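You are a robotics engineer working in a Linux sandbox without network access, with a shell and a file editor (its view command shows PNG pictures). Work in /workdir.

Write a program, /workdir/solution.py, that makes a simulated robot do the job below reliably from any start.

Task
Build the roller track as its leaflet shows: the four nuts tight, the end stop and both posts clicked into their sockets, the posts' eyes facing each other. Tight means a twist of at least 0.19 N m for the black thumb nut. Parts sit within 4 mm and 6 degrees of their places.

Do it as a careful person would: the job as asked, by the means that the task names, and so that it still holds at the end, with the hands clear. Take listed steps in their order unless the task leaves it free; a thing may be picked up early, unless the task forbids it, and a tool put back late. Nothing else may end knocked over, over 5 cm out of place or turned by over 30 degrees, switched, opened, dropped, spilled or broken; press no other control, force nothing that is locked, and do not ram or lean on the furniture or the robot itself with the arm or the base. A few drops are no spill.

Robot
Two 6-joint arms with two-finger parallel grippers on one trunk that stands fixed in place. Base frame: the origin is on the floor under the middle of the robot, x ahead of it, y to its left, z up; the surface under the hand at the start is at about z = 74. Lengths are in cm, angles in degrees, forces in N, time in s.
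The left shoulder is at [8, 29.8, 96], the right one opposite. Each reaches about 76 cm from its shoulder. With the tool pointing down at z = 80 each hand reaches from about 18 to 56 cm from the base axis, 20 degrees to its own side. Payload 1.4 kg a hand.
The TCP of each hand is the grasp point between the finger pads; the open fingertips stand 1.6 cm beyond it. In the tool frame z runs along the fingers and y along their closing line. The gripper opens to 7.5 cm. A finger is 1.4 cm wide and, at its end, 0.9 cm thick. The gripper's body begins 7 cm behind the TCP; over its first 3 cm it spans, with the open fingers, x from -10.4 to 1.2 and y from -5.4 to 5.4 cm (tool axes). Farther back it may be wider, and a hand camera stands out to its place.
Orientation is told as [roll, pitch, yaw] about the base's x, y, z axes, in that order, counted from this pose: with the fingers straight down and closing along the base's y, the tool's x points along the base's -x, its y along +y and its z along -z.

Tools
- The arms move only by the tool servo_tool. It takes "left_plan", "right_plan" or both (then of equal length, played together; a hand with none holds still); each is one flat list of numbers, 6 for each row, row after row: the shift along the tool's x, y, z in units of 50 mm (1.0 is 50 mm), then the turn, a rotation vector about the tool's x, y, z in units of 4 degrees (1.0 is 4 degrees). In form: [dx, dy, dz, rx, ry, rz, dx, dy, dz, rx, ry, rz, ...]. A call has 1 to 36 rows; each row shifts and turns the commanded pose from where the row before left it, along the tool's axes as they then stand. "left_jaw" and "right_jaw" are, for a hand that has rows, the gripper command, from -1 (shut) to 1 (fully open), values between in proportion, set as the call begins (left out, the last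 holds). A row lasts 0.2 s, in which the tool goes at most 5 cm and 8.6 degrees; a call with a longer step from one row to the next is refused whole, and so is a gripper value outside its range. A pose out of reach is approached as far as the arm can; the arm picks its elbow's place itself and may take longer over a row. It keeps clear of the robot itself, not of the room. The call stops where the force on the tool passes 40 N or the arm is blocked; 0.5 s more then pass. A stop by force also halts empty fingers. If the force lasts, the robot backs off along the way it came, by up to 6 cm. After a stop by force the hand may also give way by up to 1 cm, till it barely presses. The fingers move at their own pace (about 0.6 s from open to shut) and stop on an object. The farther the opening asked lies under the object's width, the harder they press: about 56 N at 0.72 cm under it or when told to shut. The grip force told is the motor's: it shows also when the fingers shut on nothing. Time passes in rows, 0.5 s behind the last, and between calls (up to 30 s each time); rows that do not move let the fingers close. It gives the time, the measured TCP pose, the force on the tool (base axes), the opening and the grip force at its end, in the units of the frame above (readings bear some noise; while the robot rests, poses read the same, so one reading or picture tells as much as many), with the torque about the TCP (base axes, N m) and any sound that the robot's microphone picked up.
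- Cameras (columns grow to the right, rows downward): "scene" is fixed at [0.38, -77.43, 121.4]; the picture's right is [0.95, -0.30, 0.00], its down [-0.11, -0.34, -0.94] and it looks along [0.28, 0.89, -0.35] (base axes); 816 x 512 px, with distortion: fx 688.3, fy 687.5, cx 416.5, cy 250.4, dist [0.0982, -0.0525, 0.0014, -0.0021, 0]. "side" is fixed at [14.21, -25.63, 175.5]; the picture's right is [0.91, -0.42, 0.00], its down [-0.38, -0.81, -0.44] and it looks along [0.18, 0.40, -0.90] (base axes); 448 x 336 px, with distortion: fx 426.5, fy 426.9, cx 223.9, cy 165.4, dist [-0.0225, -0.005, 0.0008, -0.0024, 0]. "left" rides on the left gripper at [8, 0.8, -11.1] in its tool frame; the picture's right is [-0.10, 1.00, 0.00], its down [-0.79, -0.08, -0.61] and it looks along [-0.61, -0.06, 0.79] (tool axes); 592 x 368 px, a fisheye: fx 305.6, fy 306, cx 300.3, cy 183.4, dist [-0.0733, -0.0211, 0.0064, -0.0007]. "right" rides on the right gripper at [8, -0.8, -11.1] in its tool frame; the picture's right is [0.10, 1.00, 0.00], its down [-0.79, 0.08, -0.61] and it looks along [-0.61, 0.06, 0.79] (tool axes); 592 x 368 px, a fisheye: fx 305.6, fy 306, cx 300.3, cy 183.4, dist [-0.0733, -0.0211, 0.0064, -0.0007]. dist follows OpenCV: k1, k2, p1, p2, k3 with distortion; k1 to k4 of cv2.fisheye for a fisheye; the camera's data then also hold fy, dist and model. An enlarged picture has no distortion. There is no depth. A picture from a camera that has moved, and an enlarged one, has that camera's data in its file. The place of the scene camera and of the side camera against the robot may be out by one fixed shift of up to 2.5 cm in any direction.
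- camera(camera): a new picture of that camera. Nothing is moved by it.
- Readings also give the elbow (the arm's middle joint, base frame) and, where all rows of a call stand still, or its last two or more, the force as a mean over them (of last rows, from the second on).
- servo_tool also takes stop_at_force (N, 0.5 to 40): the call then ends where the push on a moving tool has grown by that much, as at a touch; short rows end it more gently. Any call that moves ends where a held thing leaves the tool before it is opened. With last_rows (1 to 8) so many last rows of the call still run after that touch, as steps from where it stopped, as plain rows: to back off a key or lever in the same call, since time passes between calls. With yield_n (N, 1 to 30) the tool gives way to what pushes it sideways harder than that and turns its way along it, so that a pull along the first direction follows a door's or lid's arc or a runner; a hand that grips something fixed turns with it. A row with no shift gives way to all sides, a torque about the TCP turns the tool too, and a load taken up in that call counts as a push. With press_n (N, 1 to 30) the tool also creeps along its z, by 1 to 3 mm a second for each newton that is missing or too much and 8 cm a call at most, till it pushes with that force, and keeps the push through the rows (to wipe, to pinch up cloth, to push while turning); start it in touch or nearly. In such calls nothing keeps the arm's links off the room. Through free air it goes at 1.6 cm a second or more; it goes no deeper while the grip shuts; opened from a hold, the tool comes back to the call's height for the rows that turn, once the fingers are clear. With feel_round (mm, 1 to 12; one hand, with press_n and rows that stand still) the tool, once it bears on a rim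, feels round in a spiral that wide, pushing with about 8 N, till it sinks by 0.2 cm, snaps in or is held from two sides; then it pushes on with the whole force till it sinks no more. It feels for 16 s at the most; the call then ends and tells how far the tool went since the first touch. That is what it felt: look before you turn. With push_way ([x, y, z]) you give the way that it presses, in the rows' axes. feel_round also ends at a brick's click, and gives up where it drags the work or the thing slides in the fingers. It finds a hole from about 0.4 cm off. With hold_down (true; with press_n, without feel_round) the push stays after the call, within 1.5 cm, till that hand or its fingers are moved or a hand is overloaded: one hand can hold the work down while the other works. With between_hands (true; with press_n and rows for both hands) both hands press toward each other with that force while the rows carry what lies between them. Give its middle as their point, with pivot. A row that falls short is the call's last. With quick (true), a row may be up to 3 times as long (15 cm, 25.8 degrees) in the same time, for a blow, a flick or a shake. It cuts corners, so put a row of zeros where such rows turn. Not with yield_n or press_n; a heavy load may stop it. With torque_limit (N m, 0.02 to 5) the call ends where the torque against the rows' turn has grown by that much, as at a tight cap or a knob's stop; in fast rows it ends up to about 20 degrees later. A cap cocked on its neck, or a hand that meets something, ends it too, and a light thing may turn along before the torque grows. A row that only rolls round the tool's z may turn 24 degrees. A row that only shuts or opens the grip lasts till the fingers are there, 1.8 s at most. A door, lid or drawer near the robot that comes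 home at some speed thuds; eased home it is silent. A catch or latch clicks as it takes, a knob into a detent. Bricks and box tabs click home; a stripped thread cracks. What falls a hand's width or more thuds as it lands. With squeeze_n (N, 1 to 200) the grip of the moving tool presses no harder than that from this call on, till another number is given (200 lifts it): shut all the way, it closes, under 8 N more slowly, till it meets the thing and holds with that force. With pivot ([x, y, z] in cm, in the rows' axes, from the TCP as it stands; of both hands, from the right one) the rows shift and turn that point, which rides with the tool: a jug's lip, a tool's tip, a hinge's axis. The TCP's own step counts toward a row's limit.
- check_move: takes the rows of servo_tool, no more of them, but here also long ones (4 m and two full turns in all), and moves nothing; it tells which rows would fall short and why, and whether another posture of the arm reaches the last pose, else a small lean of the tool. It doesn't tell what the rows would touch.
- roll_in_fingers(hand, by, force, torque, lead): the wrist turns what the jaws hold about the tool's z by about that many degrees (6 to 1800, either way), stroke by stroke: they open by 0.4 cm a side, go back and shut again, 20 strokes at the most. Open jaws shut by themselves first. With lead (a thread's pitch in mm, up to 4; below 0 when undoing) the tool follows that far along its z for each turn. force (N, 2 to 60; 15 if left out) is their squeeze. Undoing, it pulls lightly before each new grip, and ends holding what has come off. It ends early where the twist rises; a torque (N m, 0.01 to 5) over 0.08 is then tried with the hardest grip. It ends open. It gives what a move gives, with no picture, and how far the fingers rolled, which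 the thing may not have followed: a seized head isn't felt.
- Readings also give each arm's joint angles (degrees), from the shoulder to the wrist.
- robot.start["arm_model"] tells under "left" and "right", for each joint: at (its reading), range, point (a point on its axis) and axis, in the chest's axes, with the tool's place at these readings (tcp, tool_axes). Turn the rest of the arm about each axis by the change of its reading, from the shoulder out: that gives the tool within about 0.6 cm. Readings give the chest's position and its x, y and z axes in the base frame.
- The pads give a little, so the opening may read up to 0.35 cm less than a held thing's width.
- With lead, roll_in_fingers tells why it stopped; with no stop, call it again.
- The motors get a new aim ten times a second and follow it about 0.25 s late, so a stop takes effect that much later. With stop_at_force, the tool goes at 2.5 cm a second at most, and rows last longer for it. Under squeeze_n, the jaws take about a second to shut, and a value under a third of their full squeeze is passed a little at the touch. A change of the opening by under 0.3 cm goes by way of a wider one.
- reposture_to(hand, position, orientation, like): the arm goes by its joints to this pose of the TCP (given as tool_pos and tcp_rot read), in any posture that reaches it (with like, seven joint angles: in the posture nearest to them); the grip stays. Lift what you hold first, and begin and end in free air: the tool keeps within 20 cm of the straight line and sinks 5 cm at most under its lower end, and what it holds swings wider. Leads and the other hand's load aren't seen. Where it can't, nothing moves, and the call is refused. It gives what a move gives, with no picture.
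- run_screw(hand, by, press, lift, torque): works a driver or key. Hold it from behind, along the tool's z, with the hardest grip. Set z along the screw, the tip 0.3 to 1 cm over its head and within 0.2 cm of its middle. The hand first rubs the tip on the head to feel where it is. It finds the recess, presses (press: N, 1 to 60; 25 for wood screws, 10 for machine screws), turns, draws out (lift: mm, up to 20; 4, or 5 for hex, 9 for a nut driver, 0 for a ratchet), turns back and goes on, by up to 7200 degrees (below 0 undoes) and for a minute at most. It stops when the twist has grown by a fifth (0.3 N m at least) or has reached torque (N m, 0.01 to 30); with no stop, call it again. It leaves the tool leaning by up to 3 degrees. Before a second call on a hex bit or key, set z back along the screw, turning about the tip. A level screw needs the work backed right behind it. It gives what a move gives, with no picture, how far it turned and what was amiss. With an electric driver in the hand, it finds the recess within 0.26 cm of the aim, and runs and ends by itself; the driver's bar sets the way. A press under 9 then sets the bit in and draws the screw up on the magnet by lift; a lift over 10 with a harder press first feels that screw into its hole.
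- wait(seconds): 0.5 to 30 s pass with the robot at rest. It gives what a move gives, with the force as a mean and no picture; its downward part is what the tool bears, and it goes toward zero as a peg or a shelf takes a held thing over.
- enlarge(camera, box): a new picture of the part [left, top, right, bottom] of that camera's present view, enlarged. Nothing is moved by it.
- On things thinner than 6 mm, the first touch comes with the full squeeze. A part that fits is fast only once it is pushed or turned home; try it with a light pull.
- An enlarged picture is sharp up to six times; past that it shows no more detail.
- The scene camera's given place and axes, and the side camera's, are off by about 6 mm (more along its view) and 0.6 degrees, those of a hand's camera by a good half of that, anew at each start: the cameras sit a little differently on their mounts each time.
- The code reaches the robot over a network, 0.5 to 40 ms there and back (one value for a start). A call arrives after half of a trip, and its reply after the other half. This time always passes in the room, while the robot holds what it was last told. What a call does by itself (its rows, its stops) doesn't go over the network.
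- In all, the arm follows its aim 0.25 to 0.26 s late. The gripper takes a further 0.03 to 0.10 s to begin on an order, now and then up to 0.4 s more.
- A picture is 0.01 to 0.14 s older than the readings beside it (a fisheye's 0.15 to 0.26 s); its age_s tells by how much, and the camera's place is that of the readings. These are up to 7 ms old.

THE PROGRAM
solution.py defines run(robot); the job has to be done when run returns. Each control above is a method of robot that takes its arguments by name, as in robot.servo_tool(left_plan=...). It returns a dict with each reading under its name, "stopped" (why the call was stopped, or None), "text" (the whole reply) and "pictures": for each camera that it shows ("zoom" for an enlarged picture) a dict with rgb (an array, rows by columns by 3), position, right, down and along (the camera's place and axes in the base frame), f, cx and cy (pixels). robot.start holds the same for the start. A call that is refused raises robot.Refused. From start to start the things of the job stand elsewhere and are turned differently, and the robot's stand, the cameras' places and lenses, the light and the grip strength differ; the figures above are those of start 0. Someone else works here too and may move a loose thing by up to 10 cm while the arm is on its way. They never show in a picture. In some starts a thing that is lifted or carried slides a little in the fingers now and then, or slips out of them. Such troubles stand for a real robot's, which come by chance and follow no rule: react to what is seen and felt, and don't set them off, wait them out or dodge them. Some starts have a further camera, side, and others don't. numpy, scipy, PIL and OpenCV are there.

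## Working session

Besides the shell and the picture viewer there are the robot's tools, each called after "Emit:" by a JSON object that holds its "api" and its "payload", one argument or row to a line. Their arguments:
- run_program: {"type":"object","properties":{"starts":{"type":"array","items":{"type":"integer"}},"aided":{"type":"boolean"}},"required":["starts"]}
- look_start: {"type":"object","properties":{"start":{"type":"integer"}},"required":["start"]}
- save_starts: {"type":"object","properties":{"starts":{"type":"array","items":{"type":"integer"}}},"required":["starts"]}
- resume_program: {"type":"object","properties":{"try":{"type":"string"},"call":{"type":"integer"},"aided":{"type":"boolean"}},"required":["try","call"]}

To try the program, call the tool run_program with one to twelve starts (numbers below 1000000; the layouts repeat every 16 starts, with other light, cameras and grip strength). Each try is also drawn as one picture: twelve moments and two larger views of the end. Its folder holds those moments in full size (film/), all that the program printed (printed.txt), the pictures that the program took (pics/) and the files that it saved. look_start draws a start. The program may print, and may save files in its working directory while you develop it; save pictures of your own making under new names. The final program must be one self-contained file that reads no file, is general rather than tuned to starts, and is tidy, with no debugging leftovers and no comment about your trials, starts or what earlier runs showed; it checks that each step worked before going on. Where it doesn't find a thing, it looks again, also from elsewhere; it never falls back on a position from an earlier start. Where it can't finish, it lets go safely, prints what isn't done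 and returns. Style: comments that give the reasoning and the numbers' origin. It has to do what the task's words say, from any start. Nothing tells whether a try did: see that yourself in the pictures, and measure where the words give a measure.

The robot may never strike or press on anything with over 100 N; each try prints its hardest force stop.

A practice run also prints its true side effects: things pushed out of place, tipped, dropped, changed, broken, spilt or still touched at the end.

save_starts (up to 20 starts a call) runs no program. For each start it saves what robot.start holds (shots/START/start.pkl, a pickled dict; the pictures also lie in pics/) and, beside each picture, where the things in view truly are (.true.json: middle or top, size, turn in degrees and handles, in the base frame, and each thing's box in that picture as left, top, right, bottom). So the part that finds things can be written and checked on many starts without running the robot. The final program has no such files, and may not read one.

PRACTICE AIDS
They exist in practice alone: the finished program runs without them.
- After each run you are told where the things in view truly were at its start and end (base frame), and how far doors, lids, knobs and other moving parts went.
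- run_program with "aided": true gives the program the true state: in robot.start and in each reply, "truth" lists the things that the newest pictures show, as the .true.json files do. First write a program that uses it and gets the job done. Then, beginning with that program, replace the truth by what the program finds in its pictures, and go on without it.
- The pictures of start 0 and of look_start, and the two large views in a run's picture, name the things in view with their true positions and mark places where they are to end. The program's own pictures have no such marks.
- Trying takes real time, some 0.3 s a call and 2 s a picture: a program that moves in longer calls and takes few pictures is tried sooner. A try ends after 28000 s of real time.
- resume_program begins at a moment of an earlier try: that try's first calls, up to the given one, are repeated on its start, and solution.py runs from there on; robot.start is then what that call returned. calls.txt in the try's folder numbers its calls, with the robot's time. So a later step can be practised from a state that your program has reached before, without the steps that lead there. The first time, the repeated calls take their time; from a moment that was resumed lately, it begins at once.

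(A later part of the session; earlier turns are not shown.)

```bash
cd /workdir; cat src/70_hands.py src/80_job.py
```

```text
# ------------------------------------------------------------------------------------------------ taking and setting

def spread(a, b, reach):
    """First steps for a fit: a grid of three by three along two axes."""
    return [reach * (i * np.eye(6)[a] + j * np.eye(6)[b]) for i in (0, -1, 1) for j in (0, -1, 1)]


TIGHT = 0.38  # N m: the task's 0.19, up to 0.1 of the wrist's own friction in the reading, and a margin


class Hands(Planner):
    def locate(self, thing, view, rough):
        """Puts a resting thing, with all that it holds, where the view shows it; tells whether the view does."""
        group = [thing] + [t for t in self.things if t.holder is thing]
        spin = 0.01 if thing.kind == "nut" else np.degrees(1 / thing.solid.radius)
        doubt = np.array([1, 1, 0.6, 0.7, 0.7, 0.6 * spin]) * (0.7 if rough else 0.25)
        if thing.holder:
            doubt[2:5] = 0.005, 0.03, 0.03
        if rough:
            fit = best_fit(group, [view], doubt, spread(0, 1, 0.8), self.things)
            if fit.score < 0.45:
                fit = max(fit, best_fit(group, [view], 1.5 * doubt, spread(0, 1, 1.7), self.things), key=lambda f: f.score)
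        else:
            fit = Fit(group, [view], doubt, (0.3, 0.15, 0.08), self.things)
        LOG("locate", thing.kind, fit.x, fit.score, fit.count)
        if fit.score > 0.33:
            thing.put(fit.pose, thing.holder)
        return fit.score > 0.33 or not rough and fit.count < 30  # too little of it is in view to tell

    def find(self, arm, thing, rough):
        """Looks at a resting thing and at what holds it. Returns how far it is from where it was expected."""
        before, view = thing.bounds, arm.look(thing.bounds, 2.5 if rough or thing.holder else 1)
        if not (self.locate(thing.holder or thing, view, rough) and (not thing.holder or self.locate(thing, view, False))):
            raise Astray("the %s does not show where it was" % thing.kind)
        return norm(thing.bounds.mean(0) - before.mean(0))

    def see_grip(self, plan, views):
        """Measures how the held thing sits in the fingers, which centre it and square it but for its pitch.

        The hand's own camera tells its distance and pitch poorly, so without a second view what was known before
        counts for much, unless it has clearly slid.
        """
        thing, tool = plan.thing, views[0].tool
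        thing.local = plan.grip
        along = 0.3 if thing.kind == "rail" else 0.02  # a rail's ends are too far off to be seen well at the pick
        doubt = (along, 0.04, 0.02, 0.2, 0.15, 0.25) if len(views) == 1 else (0.2, 0.04, 0.2, 0.3, 1, 0.3)
        fit = Fit([thing], views, doubt, (0.25, 0.15, 0.08), self.things, tool)
        starts = [(x, 0, z, 0, pitch, 0) for x, z in ((0, 0), (0, 0.45), (0.4, 0.2), (-0.4, 0.2)) for pitch in (0, -2.5, 2.5)]
        slid = best_fit([thing], views, (0.4, 0.04, 0.3, 0.3, 3, 0.3), starts, self.things, tool, 0.3)
        LOG("grip", fit.x, fit.each, "or", slid.x, slid.each)
        if slid.score > (1.25 if len(views) == 1 else 1.05) * fit.score:
            fit = slid
        if fit is slid or len(views) > 1:
            plan.grip = step(fit.x * (1, 0, 1, 0, 1, 0)) @ plan.grip
        thing.put(fit.pose, plan.arm)

    def watch(self, arm, points):
        """The parked hand's view of the other's work, set right by the bed that it shows: a list of one or none."""
        watcher = self.arms[arm is self.arms[0]]
        view = watcher.look(apply(inv(watcher.fix), np.vstack([points, self.bed.bounds])), 1)
        view.fix, view.beside = watcher.fix, gripper(arm.pose, arm.width, SOLID_FINGERS) + [(CAMERA, arm.pose)]
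        group, frame = [self.bed] + [thing for thing in self.things if thing.holder is self.bed], view.pose
        frame[:3, 3] = self.bed.middle
        doubt = 1.5, 1.5, 0.4, 0.8, 0.8, 0.8
        fit = Fit(group, [view], doubt, (0.5, 0.2, 0.08), self.things, frame)
        for reach in (0.8, 1.8):
            if fit.score < 0.55:
                fit = max(fit, best_fit(group, [view], doubt, spread(0, 1, reach), self.things, frame), key=lambda f: f.score)
        LOG("watch", fit.x, fit.score, fit.count)
        if fit.score < 0.45 or fit.count < 100:
            return []
        view.fix = watcher.fix = inv(fit.move) @ view.fix
        return [view]

    def pick(self, plan):
        arm, thing, grasp = plan.arm, plan.thing, plan.grasp
        part = PARTS[thing.kind]
        # From here the fingertips are 0.6 cm over the part's top.
        near = grasp.pick @ shift(z=part.height - TIP - thing.solid.bounds[-1, 2] - 0.6)
        self.go(arm, hover(thing.pose @ grasp.pick), width=grasp.opening)
        self.find(arm, thing, True)
        if self.room(arm, thing, grasp) == np.inf or arm.margin(thing.pose @ grasp.pick) < -1:
            raise Trouble("the %s cannot be taken as planned" % thing.kind)
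        for _ in range(3):
            arm.slide(thing.pose @ near, 1.5)
            if self.find(arm, thing, False) < 0.35:
                break
        arm.settle(thing.pose @ near, (0, 0, TIP), 0.15, 0.8)
        M = thing.pose @ grasp.pick
        arm.slide(M, 1.5)
        arm.settle(M, (0, 0, TIP / 2), 0.12, 0.8, tries=2)
        LOG("down", twist(inv(M) @ arm.pose), arm.force)
        # As a rolled hand shuts, its lower fingertip leaves the table; so it follows down, to keep the upper one low.
        sink = 0.02 * abs(grasp.roll) * (thing.kind in FLAT)
        arm.play([arm.inverse(shift(z=-sink) @ arm.forward(arm.goal))], 5, 0, squeeze_n=200)
        LOG("shut", arm.width, arm.reply[arm.side + "_grip_force"], twist(inv(M) @ arm.pose))
        if abs(arm.width - part.width + 0.1) > 0.35:
            raise Astray("the fingers shut to %.1f cm on the %s" % (arm.width, thing.kind))
        plan.grip = step(twist(inv(arm.pose) @ M) * (1, 0, 1, 0, 1, 0)) @ inv(grasp.hold)
        arm.held, thing.holder, thing.local = thing, arm, plan.grip
        up = (M @ inv(grasp.hold))[:3, 2] if thing.kind == "plate" else np.array([0, 0, 1])
        arm.slide(shift(*2.5 * up) @ M, 1.3)
        self.see_grip(plan, [arm.look(thing.bounds, 0.8)])

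    def release(self, arm, holder):
        thing = arm.held
        thing.put(thing.pose, holder)
        arm.held = None
        arm.jaws(PARTS[thing.kind].width + 0.7)
        arm.back_off()

    def set_down(self, plan):
        """Stands the held part on its spot. The soft arm is aimed 0.3 cm too low, so that the part surely bears."""
        arm, M = plan.arm, plan.goal @ inv(plan.thing.local)
        self.go(arm, shift(z=1.5) @ M)
        arm.settle(M, plan.thing.local[:3, 3], 0.3, 1, 1.0, 2)
        arm.nudge(M, plan.thing.local[:3, 3], 9, -0.3)
        LOG("set", twist(inv(plan.goal) @ plan.thing.pose), arm.force)
        self.release(arm, None)
        self.find(arm, plan.thing, True)

    def rake(self, rail, arm, hook, pull):
        self.go(arm, hover(rail.pose @ hook), width=0)
        self.find(arm, rail, True)
        M = rail.pose @ hook
        arm.slide(M @ shift(z=-2.5), 1.5)
        arm.settle(M @ shift(z=-2.5), (0, 0, TIP), 0.2, 1, tries=2)
        arm.slide(M, 1.5)
        LOG("hook", twist(inv(M) @ arm.pose), arm.force)
        arm.slide(shift(*pull) @ M, 0.6)
        LOG("raked", twist(inv(shift(*pull) @ M) @ arm.pose), arm.force)
        arm.slide(shift(*pull * 0.9 + (0, 0, 4)) @ M, 1.5)
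        self.seek(rail)

    def misfit(self, thing, seat):
        """The steps of a part's ends from their places in the seat, in the bed's frame."""
        P = thing.solid.bounds[::2] * ((0, 1, 0) if thing.kind == "roller" else (1, 1, 0))
        return apply(inv(self.bed.pose) @ thing.pose, P) - apply(seat, P)

    def sight_seat(self, plan, rough=False):
        """One picture of the held part and the bed, which tells the one's place against the other."""
        thing, goal = plan.thing, self.bed.pose @ plan.seat
        view = plan.arm.look(np.vstack([thing.bounds, apply(goal, thing.solid.bounds),
                                        apply(goal, box(pair(4), pair(4), [0]))]), 1.5)
        if not (self.locate(self.bed, view, rough) or not rough and self.locate(self.bed, view, True)):
            raise Trouble("the bed does not show where it was")
        self.see_grip(plan, [view] + self.watch(plan.arm, thing.bounds))

    def over_seat(self, plan, x=0.0, y=0.0, z=0.0):
        """The tool's pose that has the held part so far from its seat, along the bed's axes."""
        return self.bed.pose @ shift(x, y, z) @ plan.seat @ inv(plan.thing.local)

    def align(self, plan, aside):
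        """Brings the held part to 0.4 cm over where it would meet its seat, and so far aside."""
        thing, part = plan.thing, PARTS[plan.thing.kind]
        sharp = np.array([0.5, 0.5, np.degrees(0.04 / norm(thing.solid.bounds[0, :2]))])
        for _ in range(4):
            off = self.misfit(thing, plan.seat) - (*aside, part.entry + 0.4)
            LOG("  off", off[[0, 3]].ravel(), plan.arm.force)
            if norm(off[:, :2]).max() < 0.6 * part.play and abs(off[:, 2]).max() < 0.3:
                break
            square = norm((off - off.mean(0))[:, :2]).max() < 0.4 * part.play and np.ptp(off[:, 2]) < 0.2
            plan.arm.nudge(self.over_seat(plan, *aside, part.entry), thing.local[:3, 3], 9 if square else sharp, 0.4)

    def insert(self, plan):
        """Tries the part in its seat with light pecks, each aimed by a new picture, and lowers it once it goes in."""
        arm, thing, part = plan.arm, plan.thing, PARTS[plan.thing.kind]
        self.go(arm, self.over_seat(plan, z=part.clear))
        arm.heard = ""
        self.sight_seat(plan, True)
        if thing.kind == "stop":  # it has only 0.2 cm to spare between the nuts, so it comes in from the track's end
            arm.slide(self.over_seat(plan, 1.7, 0, part.clear), 1.5)
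            arm.slide(self.over_seat(plan, 1.7, 0, part.entry + 0.9), 1.5)
            self.sight_seat(plan)
            self.align(plan, (1.7, 0))
        arm.slide(self.over_seat(plan, z=part.entry + 0.6), 1.5)
        # Later pecks go round the first one, beginning along the camera's direction, in which it is least sure.
        away = heading(inv(self.bed.pose) @ arm.pose)
        for k, (reach, angle) in enumerate([(0, 0)] * 3 + [(1, a) for a in (0, 180, 60, 240, 120, 300)]):
            aside = apply(Rz(away + angle), (reach * part.play, 0, 0))[:2]
            self.align(plan, aside)
            self.sight_seat(plan)
            self.align(plan, aside)
            arm.nudge(self.over_seat(plan, *aside, part.entry), thing.local[:3, 3], 9, -0.5)
            LOG("landed", self.misfit(thing, plan.seat)[[0, 3]].ravel(), arm.force)
            self.sight_seat(plan)
            LOG("peck", reach, angle, self.misfit(thing, plan.seat)[[0, 3]].ravel(), arm.force, arm.heard)
            if self.lower(plan):
                return
            arm.slide(self.over_seat(plan, *aside, part.entry + 0.6))
        raise Trouble("the %s does not go in" % thing.kind)

    def lower(self, plan):
        """Takes a part that has found its way in down to its seat; tells whether it got there."""
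        arm, thing, part = plan.arm, plan.thing, PARTS[plan.thing.kind]
        depth = part.entry - self.misfit(thing, plan.seat)[:, 2]
        if thing.kind in STANDING:
            return depth.mean() > 0.12 and self.click(plan)
        if depth.mean() > 0.08 and depth.min() < 0.25:  # the peck may only have fallen short
            arm.slide(shift(z=-0.3) @ arm.forward(arm.goal))
            depth = part.entry - 0.05 - self.misfit(thing, plan.seat)[:, 2]
            LOG("deeper", depth[[0, 3]], arm.force)
        if thing.kind == "nut" or depth.min() < 0.25:  # a nut drops onto its thread by itself
            return depth.mean() > 0.25 and thing.kind == "nut"
        arm.slide(self.over_seat(plan, z=-0.1), 0.8, stop_at_force=15)
        self.sight_seat(plan)
        LOG("lowered", self.misfit(thing, plan.seat)[[0, 3]].ravel(), arm.force, arm.reply["stopped"])
        return self.misfit(thing, plan.seat)[:, 2].max() < 0.4

    def click(self, plan):
        """Presses a part straight into its socket, harder step by step and with a wiggle, till it snaps."""
        arm, thing = plan.arm, plan.thing
        foot, force, height = thing.local[:3, 3], 4, self.misfit(thing, plan.seat)[:, 2].mean()
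        while force <= 20 and "snap" not in arm.heard.split("pop")[-1]:
            wiggle = [(1, 0), (0, 1), (-1, 0), (0, -1), (0, 0)] if force > 4 else [(0, 0)]
            arm.bear(self.over_seat(plan, z=max(height - 0.1, 0)), foot, [(x, y, -force) for x, y in wiggle])
            before, height = height, self.misfit(thing, plan.seat)[:, 2].mean()
            LOG("press", force, self.misfit(thing, plan.seat)[[0, 3]].ravel(), arm.force, arm.heard)
            force += 4 * (before - height < 0.15)
        arm.bear(self.over_seat(plan, z=height), foot, [(0, 0, 0)])
        self.sight_seat(plan)
        LOG("pressed", self.misfit(thing, plan.seat)[[0, 3]].ravel(), arm.force, arm.heard)
        return "snap" in arm.heard.split("pop")[-1]

    def seated(self, thing, view):
        """Whether a view shows the part within the task's 0.4 cm of where it should be on the bed."""
        if not (self.locate(self.bed, view, False) or self.locate(self.bed, view, True)):
            return False
        fit = Fit([thing], [view], (0.2, 0.2, 0.2, 1, 1, 1), (0.3, 0.15, 0.08), self.things)
        LOG("placed", thing.kind, fit.x, fit.score, fit.count, norm(apply(fit.move, thing.bounds) - thing.bounds).max())
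        return fit.score > 0.4 and norm(apply(fit.move, thing.bounds) - thing.bounds).max() < 0.4

    def confirm(self, arm, thing):
        if not (self.seated(thing, arm.look(thing.bounds, 4)) or
                any(self.seated(thing, self.close_view(thing.bounds, yaw, 5)) for yaw in (0, 70))):
            raise Astray("the %s is not in its seat" % thing.kind)

    def tighten(self, nut, near):
        """Runs a nut down in strokes of the wrist, then twists it in small steps till the torque reads TIGHT."""
        arm, poses = self.stroke(nut, near)
        LOG("stroke", arm.side, len(poses), tilt(poses[0]))
        self.go(arm, self.bed.pose @ poses[0] @ shift(z=-2.5), width=3.8)
        self.locate(self.bed, arm.look(nut.bounds, 4), True)
        arm.slide(shift(z=0.15) @ self.bed.pose @ poses[0])
        # Each stroke sinks a little more than the thread's 0.1 cm a turn, to keep the nut on it.
        path = [arm.inverse(shift(z=z) @ self.bed.pose @ M) for z, M in zip(np.linspace(0.15, 0, len(poses)), poses)]
        small_steps = [a + (b - a) * t for a, b in zip(path[:6], path[1:]) for t in (1 / 3, 2 / 3, 1)]
        squeeze, snug = 22, False
        for k in range(6 + 400 // len(path)):  # the thread takes six turns; this allows nine
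            arm.jaws(0, 5, squeeze_n=squeeze)
            if arm.width < PARTS["nut"].width - 0.5:
                raise Astray("the nut is not on its stud")
            before = arm.torque[2], arm.width, apply(inv(self.bed.pose @ nut.local), arm.pose[:3, 3])
            tight = False
            if snug:
                for q in small_steps:
                    arm.play([q], 1)
                    LOG("  twist", q[5] - path[0][5], arm.q[5] - path[0][5], arm.torque, arm.heard)
                    tight = arm.torque[2] >= TIGHT
                    if tight:
                        break
                squeeze, snug = squeeze + 8 * (arm.torque[2] > TIGHT / 2), False  # the fingers may have slipped round it
                HOOK("tight", self, arm, path, tight)
            else:
                snug = not arm.play(path[1:], 1, torque_limit=0.22)
            LOG("turn", k, *before, "->", arm.torque[2], apply(inv(self.bed.pose @ nut.local), arm.pose[:3, 3]), arm.force, arm.reply["stopped"], arm.heard)
            arm.jaws(3.8)
            arm.restart()
            if tight:
                return arm.back_off(3)
            done = np.argmin([abs(q[5] - arm.q[5]) for q in path])
            arm.play(path[done::-1], 2)
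            arm.rebase()
            if abs(arm.q - path[0]).max() > 0.5:
                arm.play(path[:1], 2)
        raise Trouble("the nut does not get tight")


# ---------------------------------------------------------------------------------------------------------------- job

TRIES = 3


class Job(Hands):
    def install(self, plan):
        """Takes a part and carries out its plan; tells whether it is in its seat afterwards."""
        arm, thing = plan.arm, plan.thing
        self.pick(plan)
        if plan.seat is None:
            self.set_down(plan)
            return False
        self.insert(plan)
        self.release(arm, self.bed)
        thing.local = plan.seat
        if thing.kind == "nut":
            thing.local = shift(z=0.55) @ plan.seat  # where the thread begins
            self.confirm(arm, thing)
            self.tighten(thing, arm)
            thing.local = plan.seat
        self.confirm(arm, thing)
        return True

    def fill(self, kind, seat):
        """Gets a part of a kind into a seat, starting afresh after whatever goes wrong."""
        relays = 0
        for _ in range(TRIES):
            things = sorted((thing for thing in self.things if thing.kind == kind and thing.holder is not self.bed),
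                            key=lambda thing: norm(thing.middle - self.arms[0].base))
            plan = self.plan(things, seat, relays < 3)
            hook = kind == "rail" and (not plan or plan.cost > 6.5) and self.raking(things[0])
            if not plan and not hook:
                raise Trouble("no grasp brings a %s to its seat" % kind)
            arm, thing = (hook[0], things[0]) if hook else (plan.arm, plan.thing)
            LOG("RAKE", arm.side, hook[2], tilt(hook[1])) if hook else LOG("PLAN", kind, arm.side, plan.cost, thing.middle, plan.grasp.hold[:3, 3], "tilt %.0f" % tilt(plan.grasp.hold), plan.grasp.roll, plan.grasp.swivel, plan.goal[:2, 3] if plan.seat is None else "")
            try:
                if hook:
                    self.rake(thing, *hook)
                elif self.install(plan):
                    return
                relays += not hook
            except Trouble as trouble:
                print("Trying again:", trouble)
                LOG("TROUBLE", trouble, arm.heard)
                CHECK(self, "trouble")
                if isinstance(trouble, Astray):
                    self.recover(arm, thing)
                else:
                    self.let_go(arm)
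        raise Trouble("a %s could not be put in" % kind)

    def recover(self, arm, thing):
        """Frees the hand from a part that is not where it should be, and finds the part."""
        arm.held = None
        thing.put(thing.pose, None)
        arm.jaws(max(arm.width, PARTS[thing.kind].width + 0.8))
        arm.back_off()
        self.seek(thing)

    def let_go(self, arm):
        """Frees the hand, standing what it holds on a free spot."""
        if arm.held:
            arm.slide(shift(z=2) @ arm.pose)
            thing = arm.held
            spots = self.spots(thing, SEATS[thing.kind][0])
            cost, goal = self.best_goal(arm, thing, inv(thing.local), spots, 25)
            if goal is None:
                raise Trouble("there is no room to put the %s down" % thing.kind)
            self.set_down(Plan(cost, thing, arm, None, goal))
        else:
            arm.jaws(max(arm.width, 1) + 0.8)
            arm.back_off()
```

```bash
cd /workdir; cat dev/hooks.py dev/e11.py dev/e12.py dev/lg.sh dev/p1.py dev/pall.sh dev/v.py dev/w.py; cat tmp/ed.py; sed -n '/def seek/,/^    def /p' tmp/src_026/50_survey.py
```

```text
# ==== development hooks (not part of the final program) ====
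import pickle as _pk, os as _os, time as _time, glob as _glob, traceback as _tb
np.set_printoptions(suppress=True,precision=2,linewidth=200,legacy='1.25')
_LOG=open('log.txt','w',buffering=1) if not globals().get('OFFLINE') else None
_NV=[0]; _SC=[]
def _clock(): return max([x.reply['clock'] for x in getattr(_SC[0],'arms',[])] or [0]) if _SC else 0
def LOG(*a):
    print('[%.1f v%d]'%(_clock(),_NV[0]-1),*[('%.2f'%x if isinstance(x,float) else x) for x in a],file=_LOG)
_START=int(_os.getcwd().split('start')[-1].split('_')[0]) if 'start' in _os.getcwd() else 0
if not globals().get('OFFLINE'):
    _vi=View.__init__
    def _vinit(self,arm,picture):
        _vi(self,arm,picture); self.index=_NV[0]; _NV[0]+=1; ts=_SC[0].things
        _os.makedirs('views',exist_ok=True)
        _pk.dump(dict(side=arm.side,width=arm.width,pic={**picture,'rgb':None},fix=getattr(arm,'fix',np.eye(4)),other=[(a.pose,a.width,a.held and ts.index(a.held)) for a in getattr(_SC[0],'arms',[]) if a is not arm],told_mount=arm.told_mount,mount=arm.mount,offsets=arm.offsets,base=arm.base,told_base=arm.told_base,first=arm.first,errors=arm.errors,lash=arm.lash,white=arm.white,clock=arm.reply['clock'],
                      held=arm.held and (arm.held.kind,arm.held.local),hi=arm.held and ts.index(arm.held),things=[(t.kind if t.kind!='box' else 'nut',t.pose) for t in ts],holders=[ts.index(t.holder) if t.holder in ts else None for t in ts]),open('views/%d.pkl'%self.index,'wb'))
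    View.__init__=_vinit
    _an=Arm.note; _AF=open('arm.txt','w',buffering=1)
    def _anote(self,reply):
        _an(self,reply)
        if hasattr(self,'aim'): print(reply['clock'],int(self.side=='left'),int(bool(reply.get('stopped'))),*np.r_[joints(self.aim),self.read,self.force,self.torque,self.width].round(3),file=_AF)
    Arm.note=_anote
    _si=Scene.__init__
    def _sinit(self,*a): _SC.append(self); self.things=[]; _si(self,*a)
    Scene.__init__=_sinit
def CHECK(job,name):
    "pickles the job's state for resume_program"
    robot=job.arms[0].robot; pics=[a.reply.get('pictures') for a in job.arms]
    class P(_pk.Pickler):
        def persistent_id(s,o):
            if o is robot: return 'robot'
            if isinstance(o,View) or o is not None and any(o is p for p in pics): return 'none'
            if isinstance(o,type) and globals().get(o.__name__) is o: return o.__name__
    with open('ck_%.2f_%s.pkl'%(_clock(),name.replace(' ','-')),'wb') as f: P(f).dump(job)
    LOG('CHECK',name,'cpu %.0f'%_time.process_time())
def RESTORE(cls,robot,f=None):
    if f is None:
        fs=_glob.glob('/workdir/tmp/ck/%d_*.pkl'%_START); t=lambda f: float(f.split('_')[-1][:-4]); f=min(fs,key=lambda f:abs(t(f)-robot.start['clock'])); LOG('restored',f,robot.start['clock'])
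    class U(_pk.Unpickler):
        def persistent_load(s,k): return robot if k=='robot' else None if k=='none' else globals().get(k,cls)
    job=U(open(f,'rb')).load(); job.__class__=cls; _SC[:]=[job]
    if not hasattr(job,'area'):
        for t in job.things: t.solid=SOLIDS[t.kind]
        for a in job.arms: a.span=0; a.fix=np.eye(4)
        job.missed=[]; job.stuck=[]; job.mark_off(job.clutter)
    return job
def COMPARE(job):
    T=_pk.load(open('/workdir/tmp/truth.pkl','rb'))[_START%16]; o=''
    for t in job.things:
        c=[(norm(t.middle[:2]-m[:2]),(heading(t.pose)-y+180)%360-180) for n,m,y in T if t.kind in n.replace('reflector post','reflector')]
        if c: d,a=min(c); o+=' %s %.1f'%(t.kind[:3],d)+(' (%.0f)'%a if t.kind in POSTS else '')
    LOG('vs truth',o)
def SKIP(cls,robot):
    "takes the survey of this start from an earlier try"
    f=sorted(_glob.glob('/workdir/runs/*_start%d/ck_*_survey.pkl'%_START))[-1]; job=RESTORE(cls,robot,f)
    for a in job.arms: a.fix=np.eye(4); a.read=None; a.lash=np.zeros(6); a.note(robot.start); a.restart()
    return job
def HOOK(*a): pass
def run(robot):
    try:
        if robot.start['clock']>1: job=RESTORE(Job,robot)
        else: job=Job(robot); job.survey(); COMPARE(job); CHECK(job,'survey')
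        for kind in PARTS:
            for k,seat in enumerate(SEATS[kind]):
                if any(t.holder is job.bed and t.kind==kind and norm(t.local[:3,3]-seat[:3,3])<1.5 for t in job.things): continue
                if kind=='nut' and not any(t.holder is job.bed and t.kind=='rail' and t.local[1,3]*seat[1,3]>0 for t in job.things): continue
                if kind=='roller' and sum(t.holder is job.bed and t.kind=='plate' for t in job.things)<2: continue
                try: job.fill(kind,seat); CHECK(job,'%s%d'%(kind,k))
                except (Trouble,KeyError,IndexError):
                    LOG('FAILED',kind,k,_tb.format_exc())
                    if any(a.held for a in job.arms): return
        for a in job.arms: job.park(a)
    except Exception: LOG(_tb.format_exc())
_ins=Hands.insert
def feel_insert(self, plan):
    arm, thing, part = plan.arm, plan.thing, PARTS[plan.thing.kind]
    if thing.kind=='plate' or _START%2==0: return _ins(self,plan)
    self.go(arm, self.over_seat(plan, z=part.clear))
    arm.heard = ""
    self.sight_seat(plan, True)
    if thing.kind == "stop":
        arm.slide(self.over_seat(plan, 1.7, 0, part.clear), 1.5)
        arm.slide(self.over_seat(plan, 1.7, 0, part.entry + 0.9), 1.5)
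        self.sight_seat(plan)
        self.align(plan, (1.7, 0))
    arm.slide(self.over_seat(plan, z=part.entry + 0.6), 1.5)
    for k in range(3):
        aside=np.zeros(2)
        self.align(plan, aside); self.sight_seat(plan); self.align(plan, aside)
        arm.nudge(self.over_seat(plan, *aside, part.entry), thing.local[:3, 3], 9, 0.05)
        LOG("landed", self.misfit(thing, plan.seat)[[0, 3]].ravel(), arm.force)
        arm.play([],2,press_n=12 if thing.kind in STANDING else 8,feel_round=3,push_way=(arm.pose[:3,:3].T@(0,0,-1)).tolist()); arm.restart()
        LOG("FEEL", arm.reply['text'].split('\n')[0][:400], self.misfit(thing, plan.seat)[[0, 3]].ravel(), arm.force, arm.heard); print(arm.reply['text'])
        self.sight_seat(plan)
        LOG("felt", self.misfit(thing, plan.seat)[[0, 3]].ravel(), arm.force)
        if "snap" in arm.heard.split("pop")[-1] or self.lower(plan): return
        arm.slide(self.over_seat(plan, *aside, part.entry + 0.6))
    raise Trouble("the %s does not go in" % thing.kind)
Hands.insert=feel_insert
Job.tighten=lambda *a: None
TRIES=2
def run(robot):
    try:
        job=SKIP(Job,robot)
        for kind,k in (("stop",0),("plate",0),("rail",0),("nut",0),("nut",2),("reflector",0)):
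            if kind=='nut' and not any(t.holder is job.bed and t.kind=='rail' for t in job.things): continue
            if _clock()>600: break
            try:
                job.fill(kind,SEATS[kind][k])
                CHECK(job,'%s%d'%(kind,k))
            except (Trouble,KeyError,IndexError):
                LOG('FAILED',kind,k,_tb.format_exc())
                if any(a.held for a in job.arms): return
    except Exception: LOG(_tb.format_exc())
#!/bin/bash
grep -hE '^\[|Error|Trouble|line ' /workdir/runs/$1*/log.txt | grep -v calib | sed -E 's/ +/ /g; s/\[ /[/g; s/ \]/]/g; s/([ [-])0\./\1./g' | cut -c1-${2:-170}
from off import *
def layout(L):
    f=[f for f in sorted(glob.glob('/workdir/runs/*/ck_*survey.pkl')) if int(f.split('/')[-2].split('start')[1])%16==L%16][-1]
    return job_from(f.split('/')[-2],'survey')
SKIPK=os.environ.get('SK','').split()
def pitch(g): return np.degrees(np.arctan2(g.hold[2,0],-g.hold[2,2]))
def sim(job,show=None):
  o=''
  for kind in PARTS:
    if kind in SKIPK:
        for t,s in zip([t for t in job.things if t.kind==kind],SEATS[kind]): t.local,t.holder=s,job.bed
        continue
    o+=' '+kind[:3].upper()
    for seat in SEATS[kind]:
      relays=0; job.stuck=[]
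      for i in range(8):
        ts=sorted([t for t in job.things if t.kind==kind and t.holder is not job.bed],key=lambda t:norm(t.middle-job.arms[0].base))
        t0=time.time()
        try: p=job.next_move(ts,seat,relays)
        except Trouble: o+=' NONE'+str(ts[0].middle[:2].round()); show and show(job,None,kind); break
        show and show(job,p,kind)
        g=p.grasp; o+=' '+('' if p.thing.kind==kind and len(ts)<2 or p.seat is not None else p.thing.kind[:3]+':')+'%s%.1f'%(p.arm.side[0],p.cost)+('{%.0fs}'%(time.time()-t0) if time.time()-t0>12 else '')
        if not g: o+='RAKE(%.0f l%.0f a%.0f)'%(p.hook[0,3],tilt(p.hook),heading(inv(p.thing.pose)@p.goal)); p.thing.local=p.goal; continue
        H=g.hold; o+='(o%.0f p%.0f r%d s%d)'%(abs(H[0,3]),pitch(g),g.roll,g.swivel) if p.cost>3.6 or abs(g.roll)>8 else ''
        if p.seat is not None:
            p.thing.local,p.thing.holder=p.seat,job.bed
            if kind=='nut':
                a,P=job.stroke(p.thing,p.arm); o+='/%s%d'%(a.side[0],len(P)) if len(P)<24 else ''
            break
        relays+=p.thing.kind==kind; p.thing.local,p.thing.holder=p.goal,None; o+='>[%.0f,%.0f]'%tuple(p.goal[:2,3])
  return o
if __name__=='__main__':
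 for L in map(int,sys.argv[1:]):
  t0=time.time(); o=sim(layout(L)); print(L,'%.0fs'%(time.time()-t0),o,flush=True)
cd /workdir/dev; (python3 p1.py 32 33 34 35 36 37 38 39 > ../tmp/a.txt 2>&1 &  python3 p1.py 40 41 42 43 44 45 46 47 > ../tmp/b.txt 2>&1; wait); cat ../tmp/a.txt ../tmp/b.txt
from off import *
# v.py run idx... : draws views with the things as known at that time (or from a checkpoint: -c name; -n: as known at the next view)
a=sys.argv[1:]; ck=None; sc=None
if '-c' in a: i=a.index('-c'); ck=job_from(a[0],a[i+1]); del a[i:i+2]
if '-s' in a: i=a.index('-s'); sc=float(a[i+1]); del a[i:i+2]
bare='-b' in a; nxt='-n' in a; a=[x for x in a if x not in('-b','-n')]
ims=[]
for v in load(a[0],list(map(int,a[1:]))):
    T=ck.things if ck else v.things
    if nxt:
        m=pickle.load(open(rundir(a[0])+'/views/%d.pkl'%(v.index+1),'rb')); T=[Thing(k,v.tool@m['held'][1] if i==m['hi']==v.meta['hi'] else p) for i,(k,p) in enumerate(m['things'])]
    ims.append(draw(v,[] if bare else T,sc or (1 if len(a)<6 else .66)))
tile(ims,2 if len(ims)<5 else 3)
from off import *
# w.py run:idx ... : views from several runs, with things as known at that time
a=sys.argv[1:]; sc=.66; bare='-b' in a; a=[x for x in a if x!='-b']
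if '-s' in a: i=a.index('-s'); sc=float(a[i+1]); del a[i:i+2]
ims=[]
for x in a:
    r,i=x.split(':'); r=r.replace('/','_start')
    for v in load(r,list(map(int,i.split(',')))): ims.append(draw(v,[] if bare else v.things,sc,label='%s %d'%(r[-2:],v.index)))
tile(ims,2 if len(ims)<5 else 3 if len(ims)<10 else 4)
def sub(f,a,b,n=1):
    f=f if '/' in f else __import__('glob').glob('/workdir/src/%s*'%f)[0]
    s=open(f).read(); assert s.count(a)>=1,(f,a); open(f,'w').write(s.replace(a,b,n))
def cut(f,a,b,new):
    "replaces from a up to (not including) b"
    f=f if '/' in f else __import__('glob').glob('/workdir/src/%s*'%f)[0]
    s=open(f).read(); i=s.index(a); j=s.index(b,i) if b else len(s); open(f,'w').write(s[:i]+new+s[j:])
    def seek(self, thing):
        """Finds a loose thing anew, first within the 10 cm that someone may have moved it."""
        self.things.remove(thing)
        self.views = [self.close_view(thing.bounds, yaw, 12) for yaw in (0, 60)]
        self.gather(thing.kind, 1)
        self.views = []

    def look_closer(self, kind, guess):
```

```bash
cd /workdir; ls runs | sed 's/_start.*//' | uniq -c | tr '\n' ' '; grep -il crack runs/*/log.txt runs/*/printed.txt 2>/dev/null | head; grep -l HOOK dev/e*.py; dev/lg.sh 021_start33 200 | grep -E "twist|turn |stroke" | sed -n '1,45p'
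```

```text
      1 002       1 003       1 004       1 005       4 006       3 007       1 008      12 009       2 010       2 011       1 012       1 013       1 014       1 015       4 016       1 017       3 018       5 019       1 020      12 021       8 022       2 023       6 024       1 025       9 026 [719.1 v111] stroke left 24 .00
[733.9 v112] turn 0 .02 2.40 [-.04 .05 1.66] -> .05 [-.21 -.09 1.74] [-2.4 -.5 -.4] None 
[750.4 v112] turn 1 -.04 2.40 [.16 .1 1.79] -> .02 [-.33 -.16 1.81] [.6 -2.9 3.7] None 
[767.1 v112] turn 2 -.02 2.41 [.13 .02 1.9] -> .07 [-.27 -.14 1.86] [1.4 -3.9 4.1] None 
[784.1 v112] turn 3 -.06 2.38 [.11 -. 1.88] -> .04 [-.25 -.15 1.86] [1.6 -2.6 4.7] None 
[800.9 v112] turn 4 -.01 2.38 [.19 .09 1.79] -> .05 [-.28 -.17 1.84] [1.1 -4.3 5.3] None 
[817.8 v112] turn 5 .00 2.38 [.01 .02 1.83] -> .05 [-.26 -.14 1.83] [1.2 -3.3 5.9] None 
[833.4 v112] turn 6 -.01 2.27 [.1 .13 1.6] -> .06 [-.36 -.23 1.68] [1.1 -2.5 -.4] None 
[849.0 v112] turn 7 -.03 2.24 [.03 .1 1.87] -> .04 [-.34 -.19 1.85] [.3 -2.5 4.3] None 
[865.7 v112] turn 8 -.04 2.28 [.07 .05 1.75] -> .05 [-.3 -.18 1.78] [1.3 -3. 4.5] None 
[882.4 v112] turn 9 -.01 2.30 [.01 .02 1.78] -> .08 [-.24 -.16 1.77] [.5 -3. 3.4] None 
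[899.1 v112] turn 10 -.05 2.26 [.22 .07 1.74] -> .10 [-.38 -.17 1.78] [-.6 -2.2 .3] None 
[915.9 v112] turn 11 -.03 2.26 [.19 .05 1.85] -> -.16 [-.3 -.24 1.85] [-2.9 1.4 -1.6] stopped in row 24 (left hand): the torque grew by the amount asked; the commanded pose is now the measured one 
[927.4 v112] twist -2.77 -.95 [.01 .02 .23] 
[928.4 v112] twist -5.53 -4.00 [.02 .04 .21] 
[929.5 v112] twist -8.30 -6.14 [.03 .04 .26] 
[930.4 v112] twist -11.02 -9.21 [-.01 .05 .21] 
[931.3 v112] twist -13.75 -12.25 [.04 .04 .23] 
[932.3 v112] twist -16.48 -14.79 [. .03 .16] 
[933.2 v112] twist -19.16 -18.02 [-.02 .02 .14] 
[934.1 v112] twist -21.85 -20.72 [-.01 .03 .11] 
[935.1 v112] twist -24.54 -23.38 [-.01 .01 .08] 
[936.1 v112] twist -27.19 -26.73 [.01 .06 .07] 
[937.6 v112] twist -29.84 -29.56 [-.01 -.08 .] 
[938.5 v112] twist -32.49 -31.80 [-.01 .01 .11] 
[940.0 v112] twist -35.10 -34.03 [-.02 .07 .1] 
[940.9 v112] twist -37.71 -36.20 [.03 .01 .23] 
[941.8 v112] twist -40.33 -38.39 [.03 -.02 .27] 
[942.8 v112] twist -42.91 -40.86 [.03 .01 .3] 
[943.7 v112] twist -45.49 -43.49 [.06 .07 .34] 
[943.7 v112] turn 12 .05 2.37 [.14 .03 1.8] -> .34 [.15 -.14 1.82] [-1.3 -.2 .9] None 
[979.0 v120] stroke left 24 .00
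[995.1 v121] turn 0 -.05 2.38 [.04 .06 1.67] -> .05 [-.47 -.05 1.64] [2. -2.1 4.7] None 
[1011.8 v121] turn 1 -.01 2.29 [.17 .06 1.79] -> .07 [-.59 -.03 1.83] [2.6 -3.2 2.9] None 
[1028.5 v121] turn 2 .01 2.23 [.14 .05 1.82] -> .05 [-.54 -.09 1.79] [.2 -3.2 3.5] None 
[1045.0 v121] turn 3 .02 2.26 [.12 .08 1.8] -> .06 [-.6 -.07 1.8] [2.1 -2.9 3.7] None 
[1061.4 v121] turn 4 .01 2.24 [.14 .09 1.88] -> .04 [-.52 -.06 1.91] [3.6 -2.6 5.6] None 
[1077.9 v121] turn 5 -.02 2.27 [.19 .09 1.71] -> .01 [-.62 -.1 1.72] [-.4 -3.4 1.8] None 
[1094.5 v121] turn 6 .01 2.25 [.02 .14 1.97] -> .03 [-.5 -.08 1.95] [2.4 -3.3 6.6] None 
[1111.0 v121] turn 7 .01 2.26 [.12 .05 1.88] -> .04 [-.55 -.07 1.86] [2.3 -2.7 5.5] None 
[1127.7 v121] turn 8 -.05 2.28 [.06 .05 1.78] -> .04 [-.52 -.05 1.79] [2.7 -3.6 3.5] None 
[1144.2 v121] turn 9 -.03 2.22 [.17 .09 1.69] -> .06 [-.64 -.07 1.72] [3. -3. 2.8] None 
[1160.7 v121] turn 10 .05 2.23 [.2 .03 1.67] -> .06 [-.54 -.06 1.71] [2.4 -4.1 3.8] None 
[1177.4 v121] turn 11 .02 2.23 [.03 .06 1.77] -> .09 [-.46 -.04 1.79] [2.1 -3.3 4.9] None 
[1190.6 v121] turn 12 -.03 2.25 [.11 .05 1.96] -> -.15 [-.12 -.02 1.96] [2.2 1. 3.2] stopped in row 6 (left hand): the torque grew by the amount asked; the commanded pose is now the measured one 
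```

```bash
cd /workdir; grep -h -B4 "slipped" runs/021*/log.txt | sed -E 's/ +/ /g' | cut -c1-220 | head -30; python3 - <<'E'
import glob,re,collections,numpy as np
D=collections.defaultdict(list)
for f in glob.glob('runs/02[14]*/log.txt'):
    kind=None
    for l in open(f):
        if '] PLAN' in l: kind=l.split('PLAN')[1].split()[0]
        if '] grip' in l:
            g=re.findall(r'\[([^\]]*)\]',l)[1:]
            try:
                e=np.array(g[1].split(),float); 
                if len(e)==2 and e[0]>1: continue
                e=e.reshape(-1,2); D[kind,len(e)].append(list(e[:,0])+list(e[:,1]))
            except Exception as x: pass
np.set_printoptions(precision=2,suppress=True,linewidth=200)
for k in sorted(D,key=str): print(k,len(D[k]),*[np.percentile(np.array(D[k])[:,i],[0,5,25,50,95]) for i in range(2*k[1])])
E
```

```text
[1131.5 v132] off [-0.02 -0.08 0.01 -0.02 -0.08 -0.02] [ 4.1 -3.3 -19.4]
[1131.5 v133] locate bed [-0.29 -0.07 0.22 -0.19 -0.11 0.15] 0.40 939
[1131.5 v133] grip [ 0.04 0.02 0.02 0.01 0.07 -0.01] 0.52 or [-0.08 0.03 0.21 -0.04 1.81 0.02] 0.68 104
[1131.5 v133] off [ 0.37 -0.03 -0.38 0.37 -0.03 -0.32] [ 4.1 -3.3 -19.4]
[1133.4 v133] TROUBLE the nut slipped out of the fingers 
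--
[281.1 v42] locate rail [-0.18 0.03 0.18 0.03 0.06 -0.16] 0.66 424
[285.4 v42] down [ 0.03 -0.04 -0.04 0.05 0.26 0.1 ] [-3.1 1. 0.6]
[287.1 v42] shut 1.52 55.00 [ 0.11 -0.08 0.02 0.11 0.31 0.17]
[288.6 v43] grip [ 0.03 -0.02 -0. 0.2 0.01 -0.22] 0.18 or [-0.28 -0.17 1.49 0.4 -4.46 -0.69] 0.55 281
[289.9 v43] TROUBLE the rail slipped out of the fingers 
--
[218.2 v37] locate rail [-0.21 -0.04 0.17 0.04 0.26 -0.04] 0.87 287
[221.2 v37] down [-0.01 0.08 -0.03 -0.12 -0.15 0.23] [-0.2 0.6 0.7]
[222.9 v37] shut 1.50 55.50 [-0.03 0.19 0.01 -0.19 -0.21 0.25]
[224.4 v38] grip [ 0.11 -0.01 0.01 0.39 0.04 -0.31] 0.76 or [ 0.08 -0.01 0.06 0.39 0.02 -0.32] 0.77 291
[227.4 v38] TROUBLE the rail slipped out of the fingers 
--
 File "solution.py", line 897, in travel
 if not self.play(np.array([np.interp(at, rows, joint) for joint in way.T]).T, rest, **options):
 ~~~~~~~~~^^^^^^^^^^^^^^^^^^^^^^^^^^^^^^^^^^^^^^^^^^^^^^^^^^^^^^^^^^^^^^^^^^^^^^^^^^^^^^
 File "solution.py", line 842, in play
 raise Astray("the %s slipped out of the fingers" % self.held.kind)
<run_path>.Astray: the rail slipped out of the fingers
('nut', 1) 16 [0.21 0.53 0.74 0.79 0.88] [134.   134.75 142.75 253.   296.25]
('nut', 2) 32 [0.62 0.64 0.74 0.79 0.88] [0.19 0.22 0.38 0.45 0.65] [ 90.   91.1 108.  115.  133.9] [ 3.    6.   18.75 29.   44.45]
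('nut', 3) 309 [-0.3  -0.2  -0.06 -0.01  0.12] [-0.55 -0.19 -0.03  0.01  0.2 ] [-14.59  -3.92  -0.88  -0.17   1.84] [-0.21 -0.14 -0.12 -0.04  0.06] [-0.39 -0.05  0.    0.02  0.1 ] [-0.12 -0.03 -0.01  0.    0.03]
('plate', 1) 6 [0.71 0.72 0.74 0.74 0.77] [284.   286.   293.75 299.5  306.5 ]
('plate', 2) 24 [0.73 0.73 0.76 0.79 0.83] [0.48 0.52 0.63 0.66 0.82] [225.   226.75 272.   276.5  298.85] [ 50.    57.6  122.25 164.5  218.05]
('plate', 3) 130 [-0.37 -0.22 -0.02  0.01  0.22] [-0.32 -0.24 -0.09 -0.04  0.28] [-8.59 -5.32 -2.41 -0.56  1.91] [-0.14 -0.13 -0.08 -0.04  0.07] [-0.25 -0.17 -0.02  0.06  0.25] [-0.54 -0.35 -0.2  -0.12  0.07]
('rail', 1) 7 [0.67 0.69 0.76 0.85 0.94] [182.  189.5 209.  237.  299.6]
('rail', 2) 20 [0.87 0.88 0.89 0.92 0.96] [0.51 0.58 0.66 0.71 0.79] [162.   162.95 182.75 202.   305.05] [ 66.    66.95  81.75  94.   153.15]
('rail', 3) 228 [-0.44 -0.21 -0.1  -0.06  0.31] [-0.26 -0.14 -0.06 -0.01  0.12] [-6.46 -1.23 -0.22  0.04  2.7 ] [-0.17 -0.11 -0.08 -0.06  0.08] [-0.44 -0.12  0.01  0.04  0.18] [-0.69 -0.26 -0.11 -0.04  0.22]
('reflector', 1) 3 [0.67 0.68 0.7  0.73 0.79] [362.  366.3 383.5 405.  406.8]
('reflector', 2) 7 [0.75 0.76 0.77 0.78 0.79] [0.48 0.49 0.57 0.68 0.77] [156.  160.2 171.  218.  245.6] [ 86.   95.3 117.5 121.  156.8]
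('reflector', 3) 68 [-0.25 -0.17 -0.06  0.01  0.26] [-0.15 -0.13 -0.1  -0.01  0.21] [-2.35 -0.81 -0.31  0.15  0.82] [-0.14 -0.12 -0.04 -0.03  0.03] [-0.63 -0.51 -0.2   0.07  0.48] [-0.2  -0.08 -0.01  0.06  0.19]
('roller', 3) 124 [-0.21 -0.11 -0.02  0.01  0.08] [-0.19 -0.15 -0.05 -0.    0.15] [-1.65 -1.54 -1.21 -0.27  0.46] [-0.09 -0.05 -0.03 -0.01  0.03] [-0.04 -0.02 -0.01 -0.    0.02] [-0.53 -0.35 -0.15 -0.08  0.09]
('sender', 3) 24 [-0.38 -0.31 -0.16 -0.07  0.17] [-0.22 -0.11  0.01  0.08  0.35] [-1.28 -0.9  -0.29  0.12  0.76] [-0.12 -0.11 -0.04 -0.01  0.04] [-0.79 -0.53  0.02  0.29  0.6 ] [-0.76 -0.67 -0.36  0.01  0.21]
('stop', 1) 8 [0.75 0.75 0.79 0.81 0.85] [213.   224.55 268.5  283.   336.95]
('stop', 2) 46 [0.35 0.49 0.73 0.77 0.83] [0.11 0.15 0.46 0.54 0.71] [ 93.   126.   149.25 169.   212.25] [ 71.    86.25 124.   150.5  195.75]
('stop', 3) 388 [-0.42 -0.17 -0.07 -0.02  0.13] [-0.74 -0.16 -0.01  0.07  0.24] [-3.05 -0.47 -0.16 -0.01  1.47] [-0.13 -0.03 -0.02  0.    0.05] [-0.63 -0.13 -0.06 -0.01  0.19] [-0.48 -0.07  0.    0.03  0.11]
```

```bash
cd /workdir; python3 - <<'E'
import glob,re,collections,numpy as np
D=collections.defaultdict(list)
for f in glob.glob('runs/02[146]*/log.txt'):
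    kind=None
    for l in open(f):
        if '] PLAN' in l: kind=l.split('PLAN')[1].split()[0]
        m=re.search(r'\] (placed|locate) (\w+) \[.*\] (.*)',l)
        if m: D[m[1],m[2]].append(list(map(float,m[3].split())))
        m=re.search(r'\] grip \[([^\]]*)\] (\S+) or \[([^\]]*)\] ([\d.]+) (\d+)',l)
        if m and '[' not in m[2]: D['grip',kind].append([max(float(m[2]),float(m[4])),float(m[5])])
np.set_printoptions(precision=2,suppress=True,linewidth=200)
for k in sorted(D,key=str): print(k,len(D[k]),*[np.percentile(np.array(D[k])[:,i],[0,2,10,50,95]) for i in range(len(D[k][0]))])
E
```

```text
('grip', 'nut') 309 [0.49 0.57 0.63 0.73 0.86] [ 72.    79.32 100.   120.   284.8 ]
('grip', 'plate') 130 [0.69 0.72 0.73 0.78 0.81] [258.   261.58 265.   274.   304.55]
('grip', 'rail') 228 [0.41 0.46 0.75 0.84 0.92] [149.   184.   192.   242.   296.65]
('grip', 'reflector') 68 [0.69 0.7  0.73 0.78 0.84] [182.   191.48 221.4  257.   411.65]
('grip', 'roller') 124 [0.41 0.43 0.45 0.5  0.55] [176.   180.46 186.   198.5  244.7 ]
('grip', 'sender') 24 [0.65 0.65 0.66 0.72 0.78] [189.   189.46 210.9  231.   381.4 ]
('grip', 'stop') 388 [0.48 0.51 0.72 0.78 0.82] [ 32.    43.96  79.7  161.   271.55]
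('locate', 'bed') 1494 [0.17 0.31 0.52 0.67 0.85] [  40.    200.    519.3   817.5  1166.45]
('locate', 'nut') 104 [0.21 0.54 0.68 0.79 0.87] [126.   144.84 183.   212.   331.  ]
('locate', 'plate') 59 [0.41 0.53 0.69 0.77 0.84] [226.   251.16 274.   286.   374.6 ]
('locate', 'rack') 51 [0.21 0.75 0.76 0.8  0.83] [524. 571. 608. 741. 784.]
('locate', 'rail') 240 [0.09 0.28 0.59 0.81 0.94] [ 97.   221.9  251.9  334.5  838.25]
('locate', 'reflector') 45 [0.74 0.74 0.75 0.77 0.83] [264.   265.76 299.   314.   433.8 ]
('locate', 'roller') 60 [0.33 0.36 0.39 0.49 0.61] [179.   179.36 183.   195.   205.  ]
('locate', 'sender') 12 [0.62 0.62 0.64 0.78 0.79] [280.   282.86 293.2  367.   448.85]
('locate', 'stop') 84 [0.37 0.44 0.76 0.81 0.85] [226.  226.  227.  294.  386.7]
('locate', 'tray') 60 [0.63 0.65 0.66 0.7  0.74] [ 589.    595.96  676.9   993.   1214.05]
('placed', 'nut') 73 [0.23 0.43 0.7  0.79 0.85] [123.  124.  127.2 141.  152.4] [0.03 0.05 0.07 0.2  0.66]
('placed', 'plate') 28 [0.25 0.26 0.31 0.8  0.92] [207.   212.94 226.7  251.   335.15] [0.03 0.04 0.05 0.09 0.44]
('placed', 'rail') 19 [0.11 0.12 0.15 0.84 0.95] [167.   172.04 187.4  297.   362.6 ] [0.03 0.04 0.07 0.1  0.28]
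('placed', 'reflector') 7 [0.75 0.75 0.76 0.8  0.82] [179.  179.6 182.  202.  211.4] [0.14 0.14 0.15 0.2  0.43]
('placed', 'roller') 29 [0.59 0.6  0.67 0.71 0.76] [118.   120.24 124.8  139.   148.6 ] [0.07 0.09 0.12 0.16 0.23]
('placed', 'sender') 9 [0.62 0.62 0.64 0.68 0.77] [147.   149.08 157.4  216.   231.4 ] [0.21 0.22 0.24 0.37 0.51]
('placed', 'stop') 9 [0.77 0.77 0.79 0.81 0.84] [ 71.    73.72  84.6  161.   204.6 ] [0.1  0.1  0.11 0.13 0.25]
```

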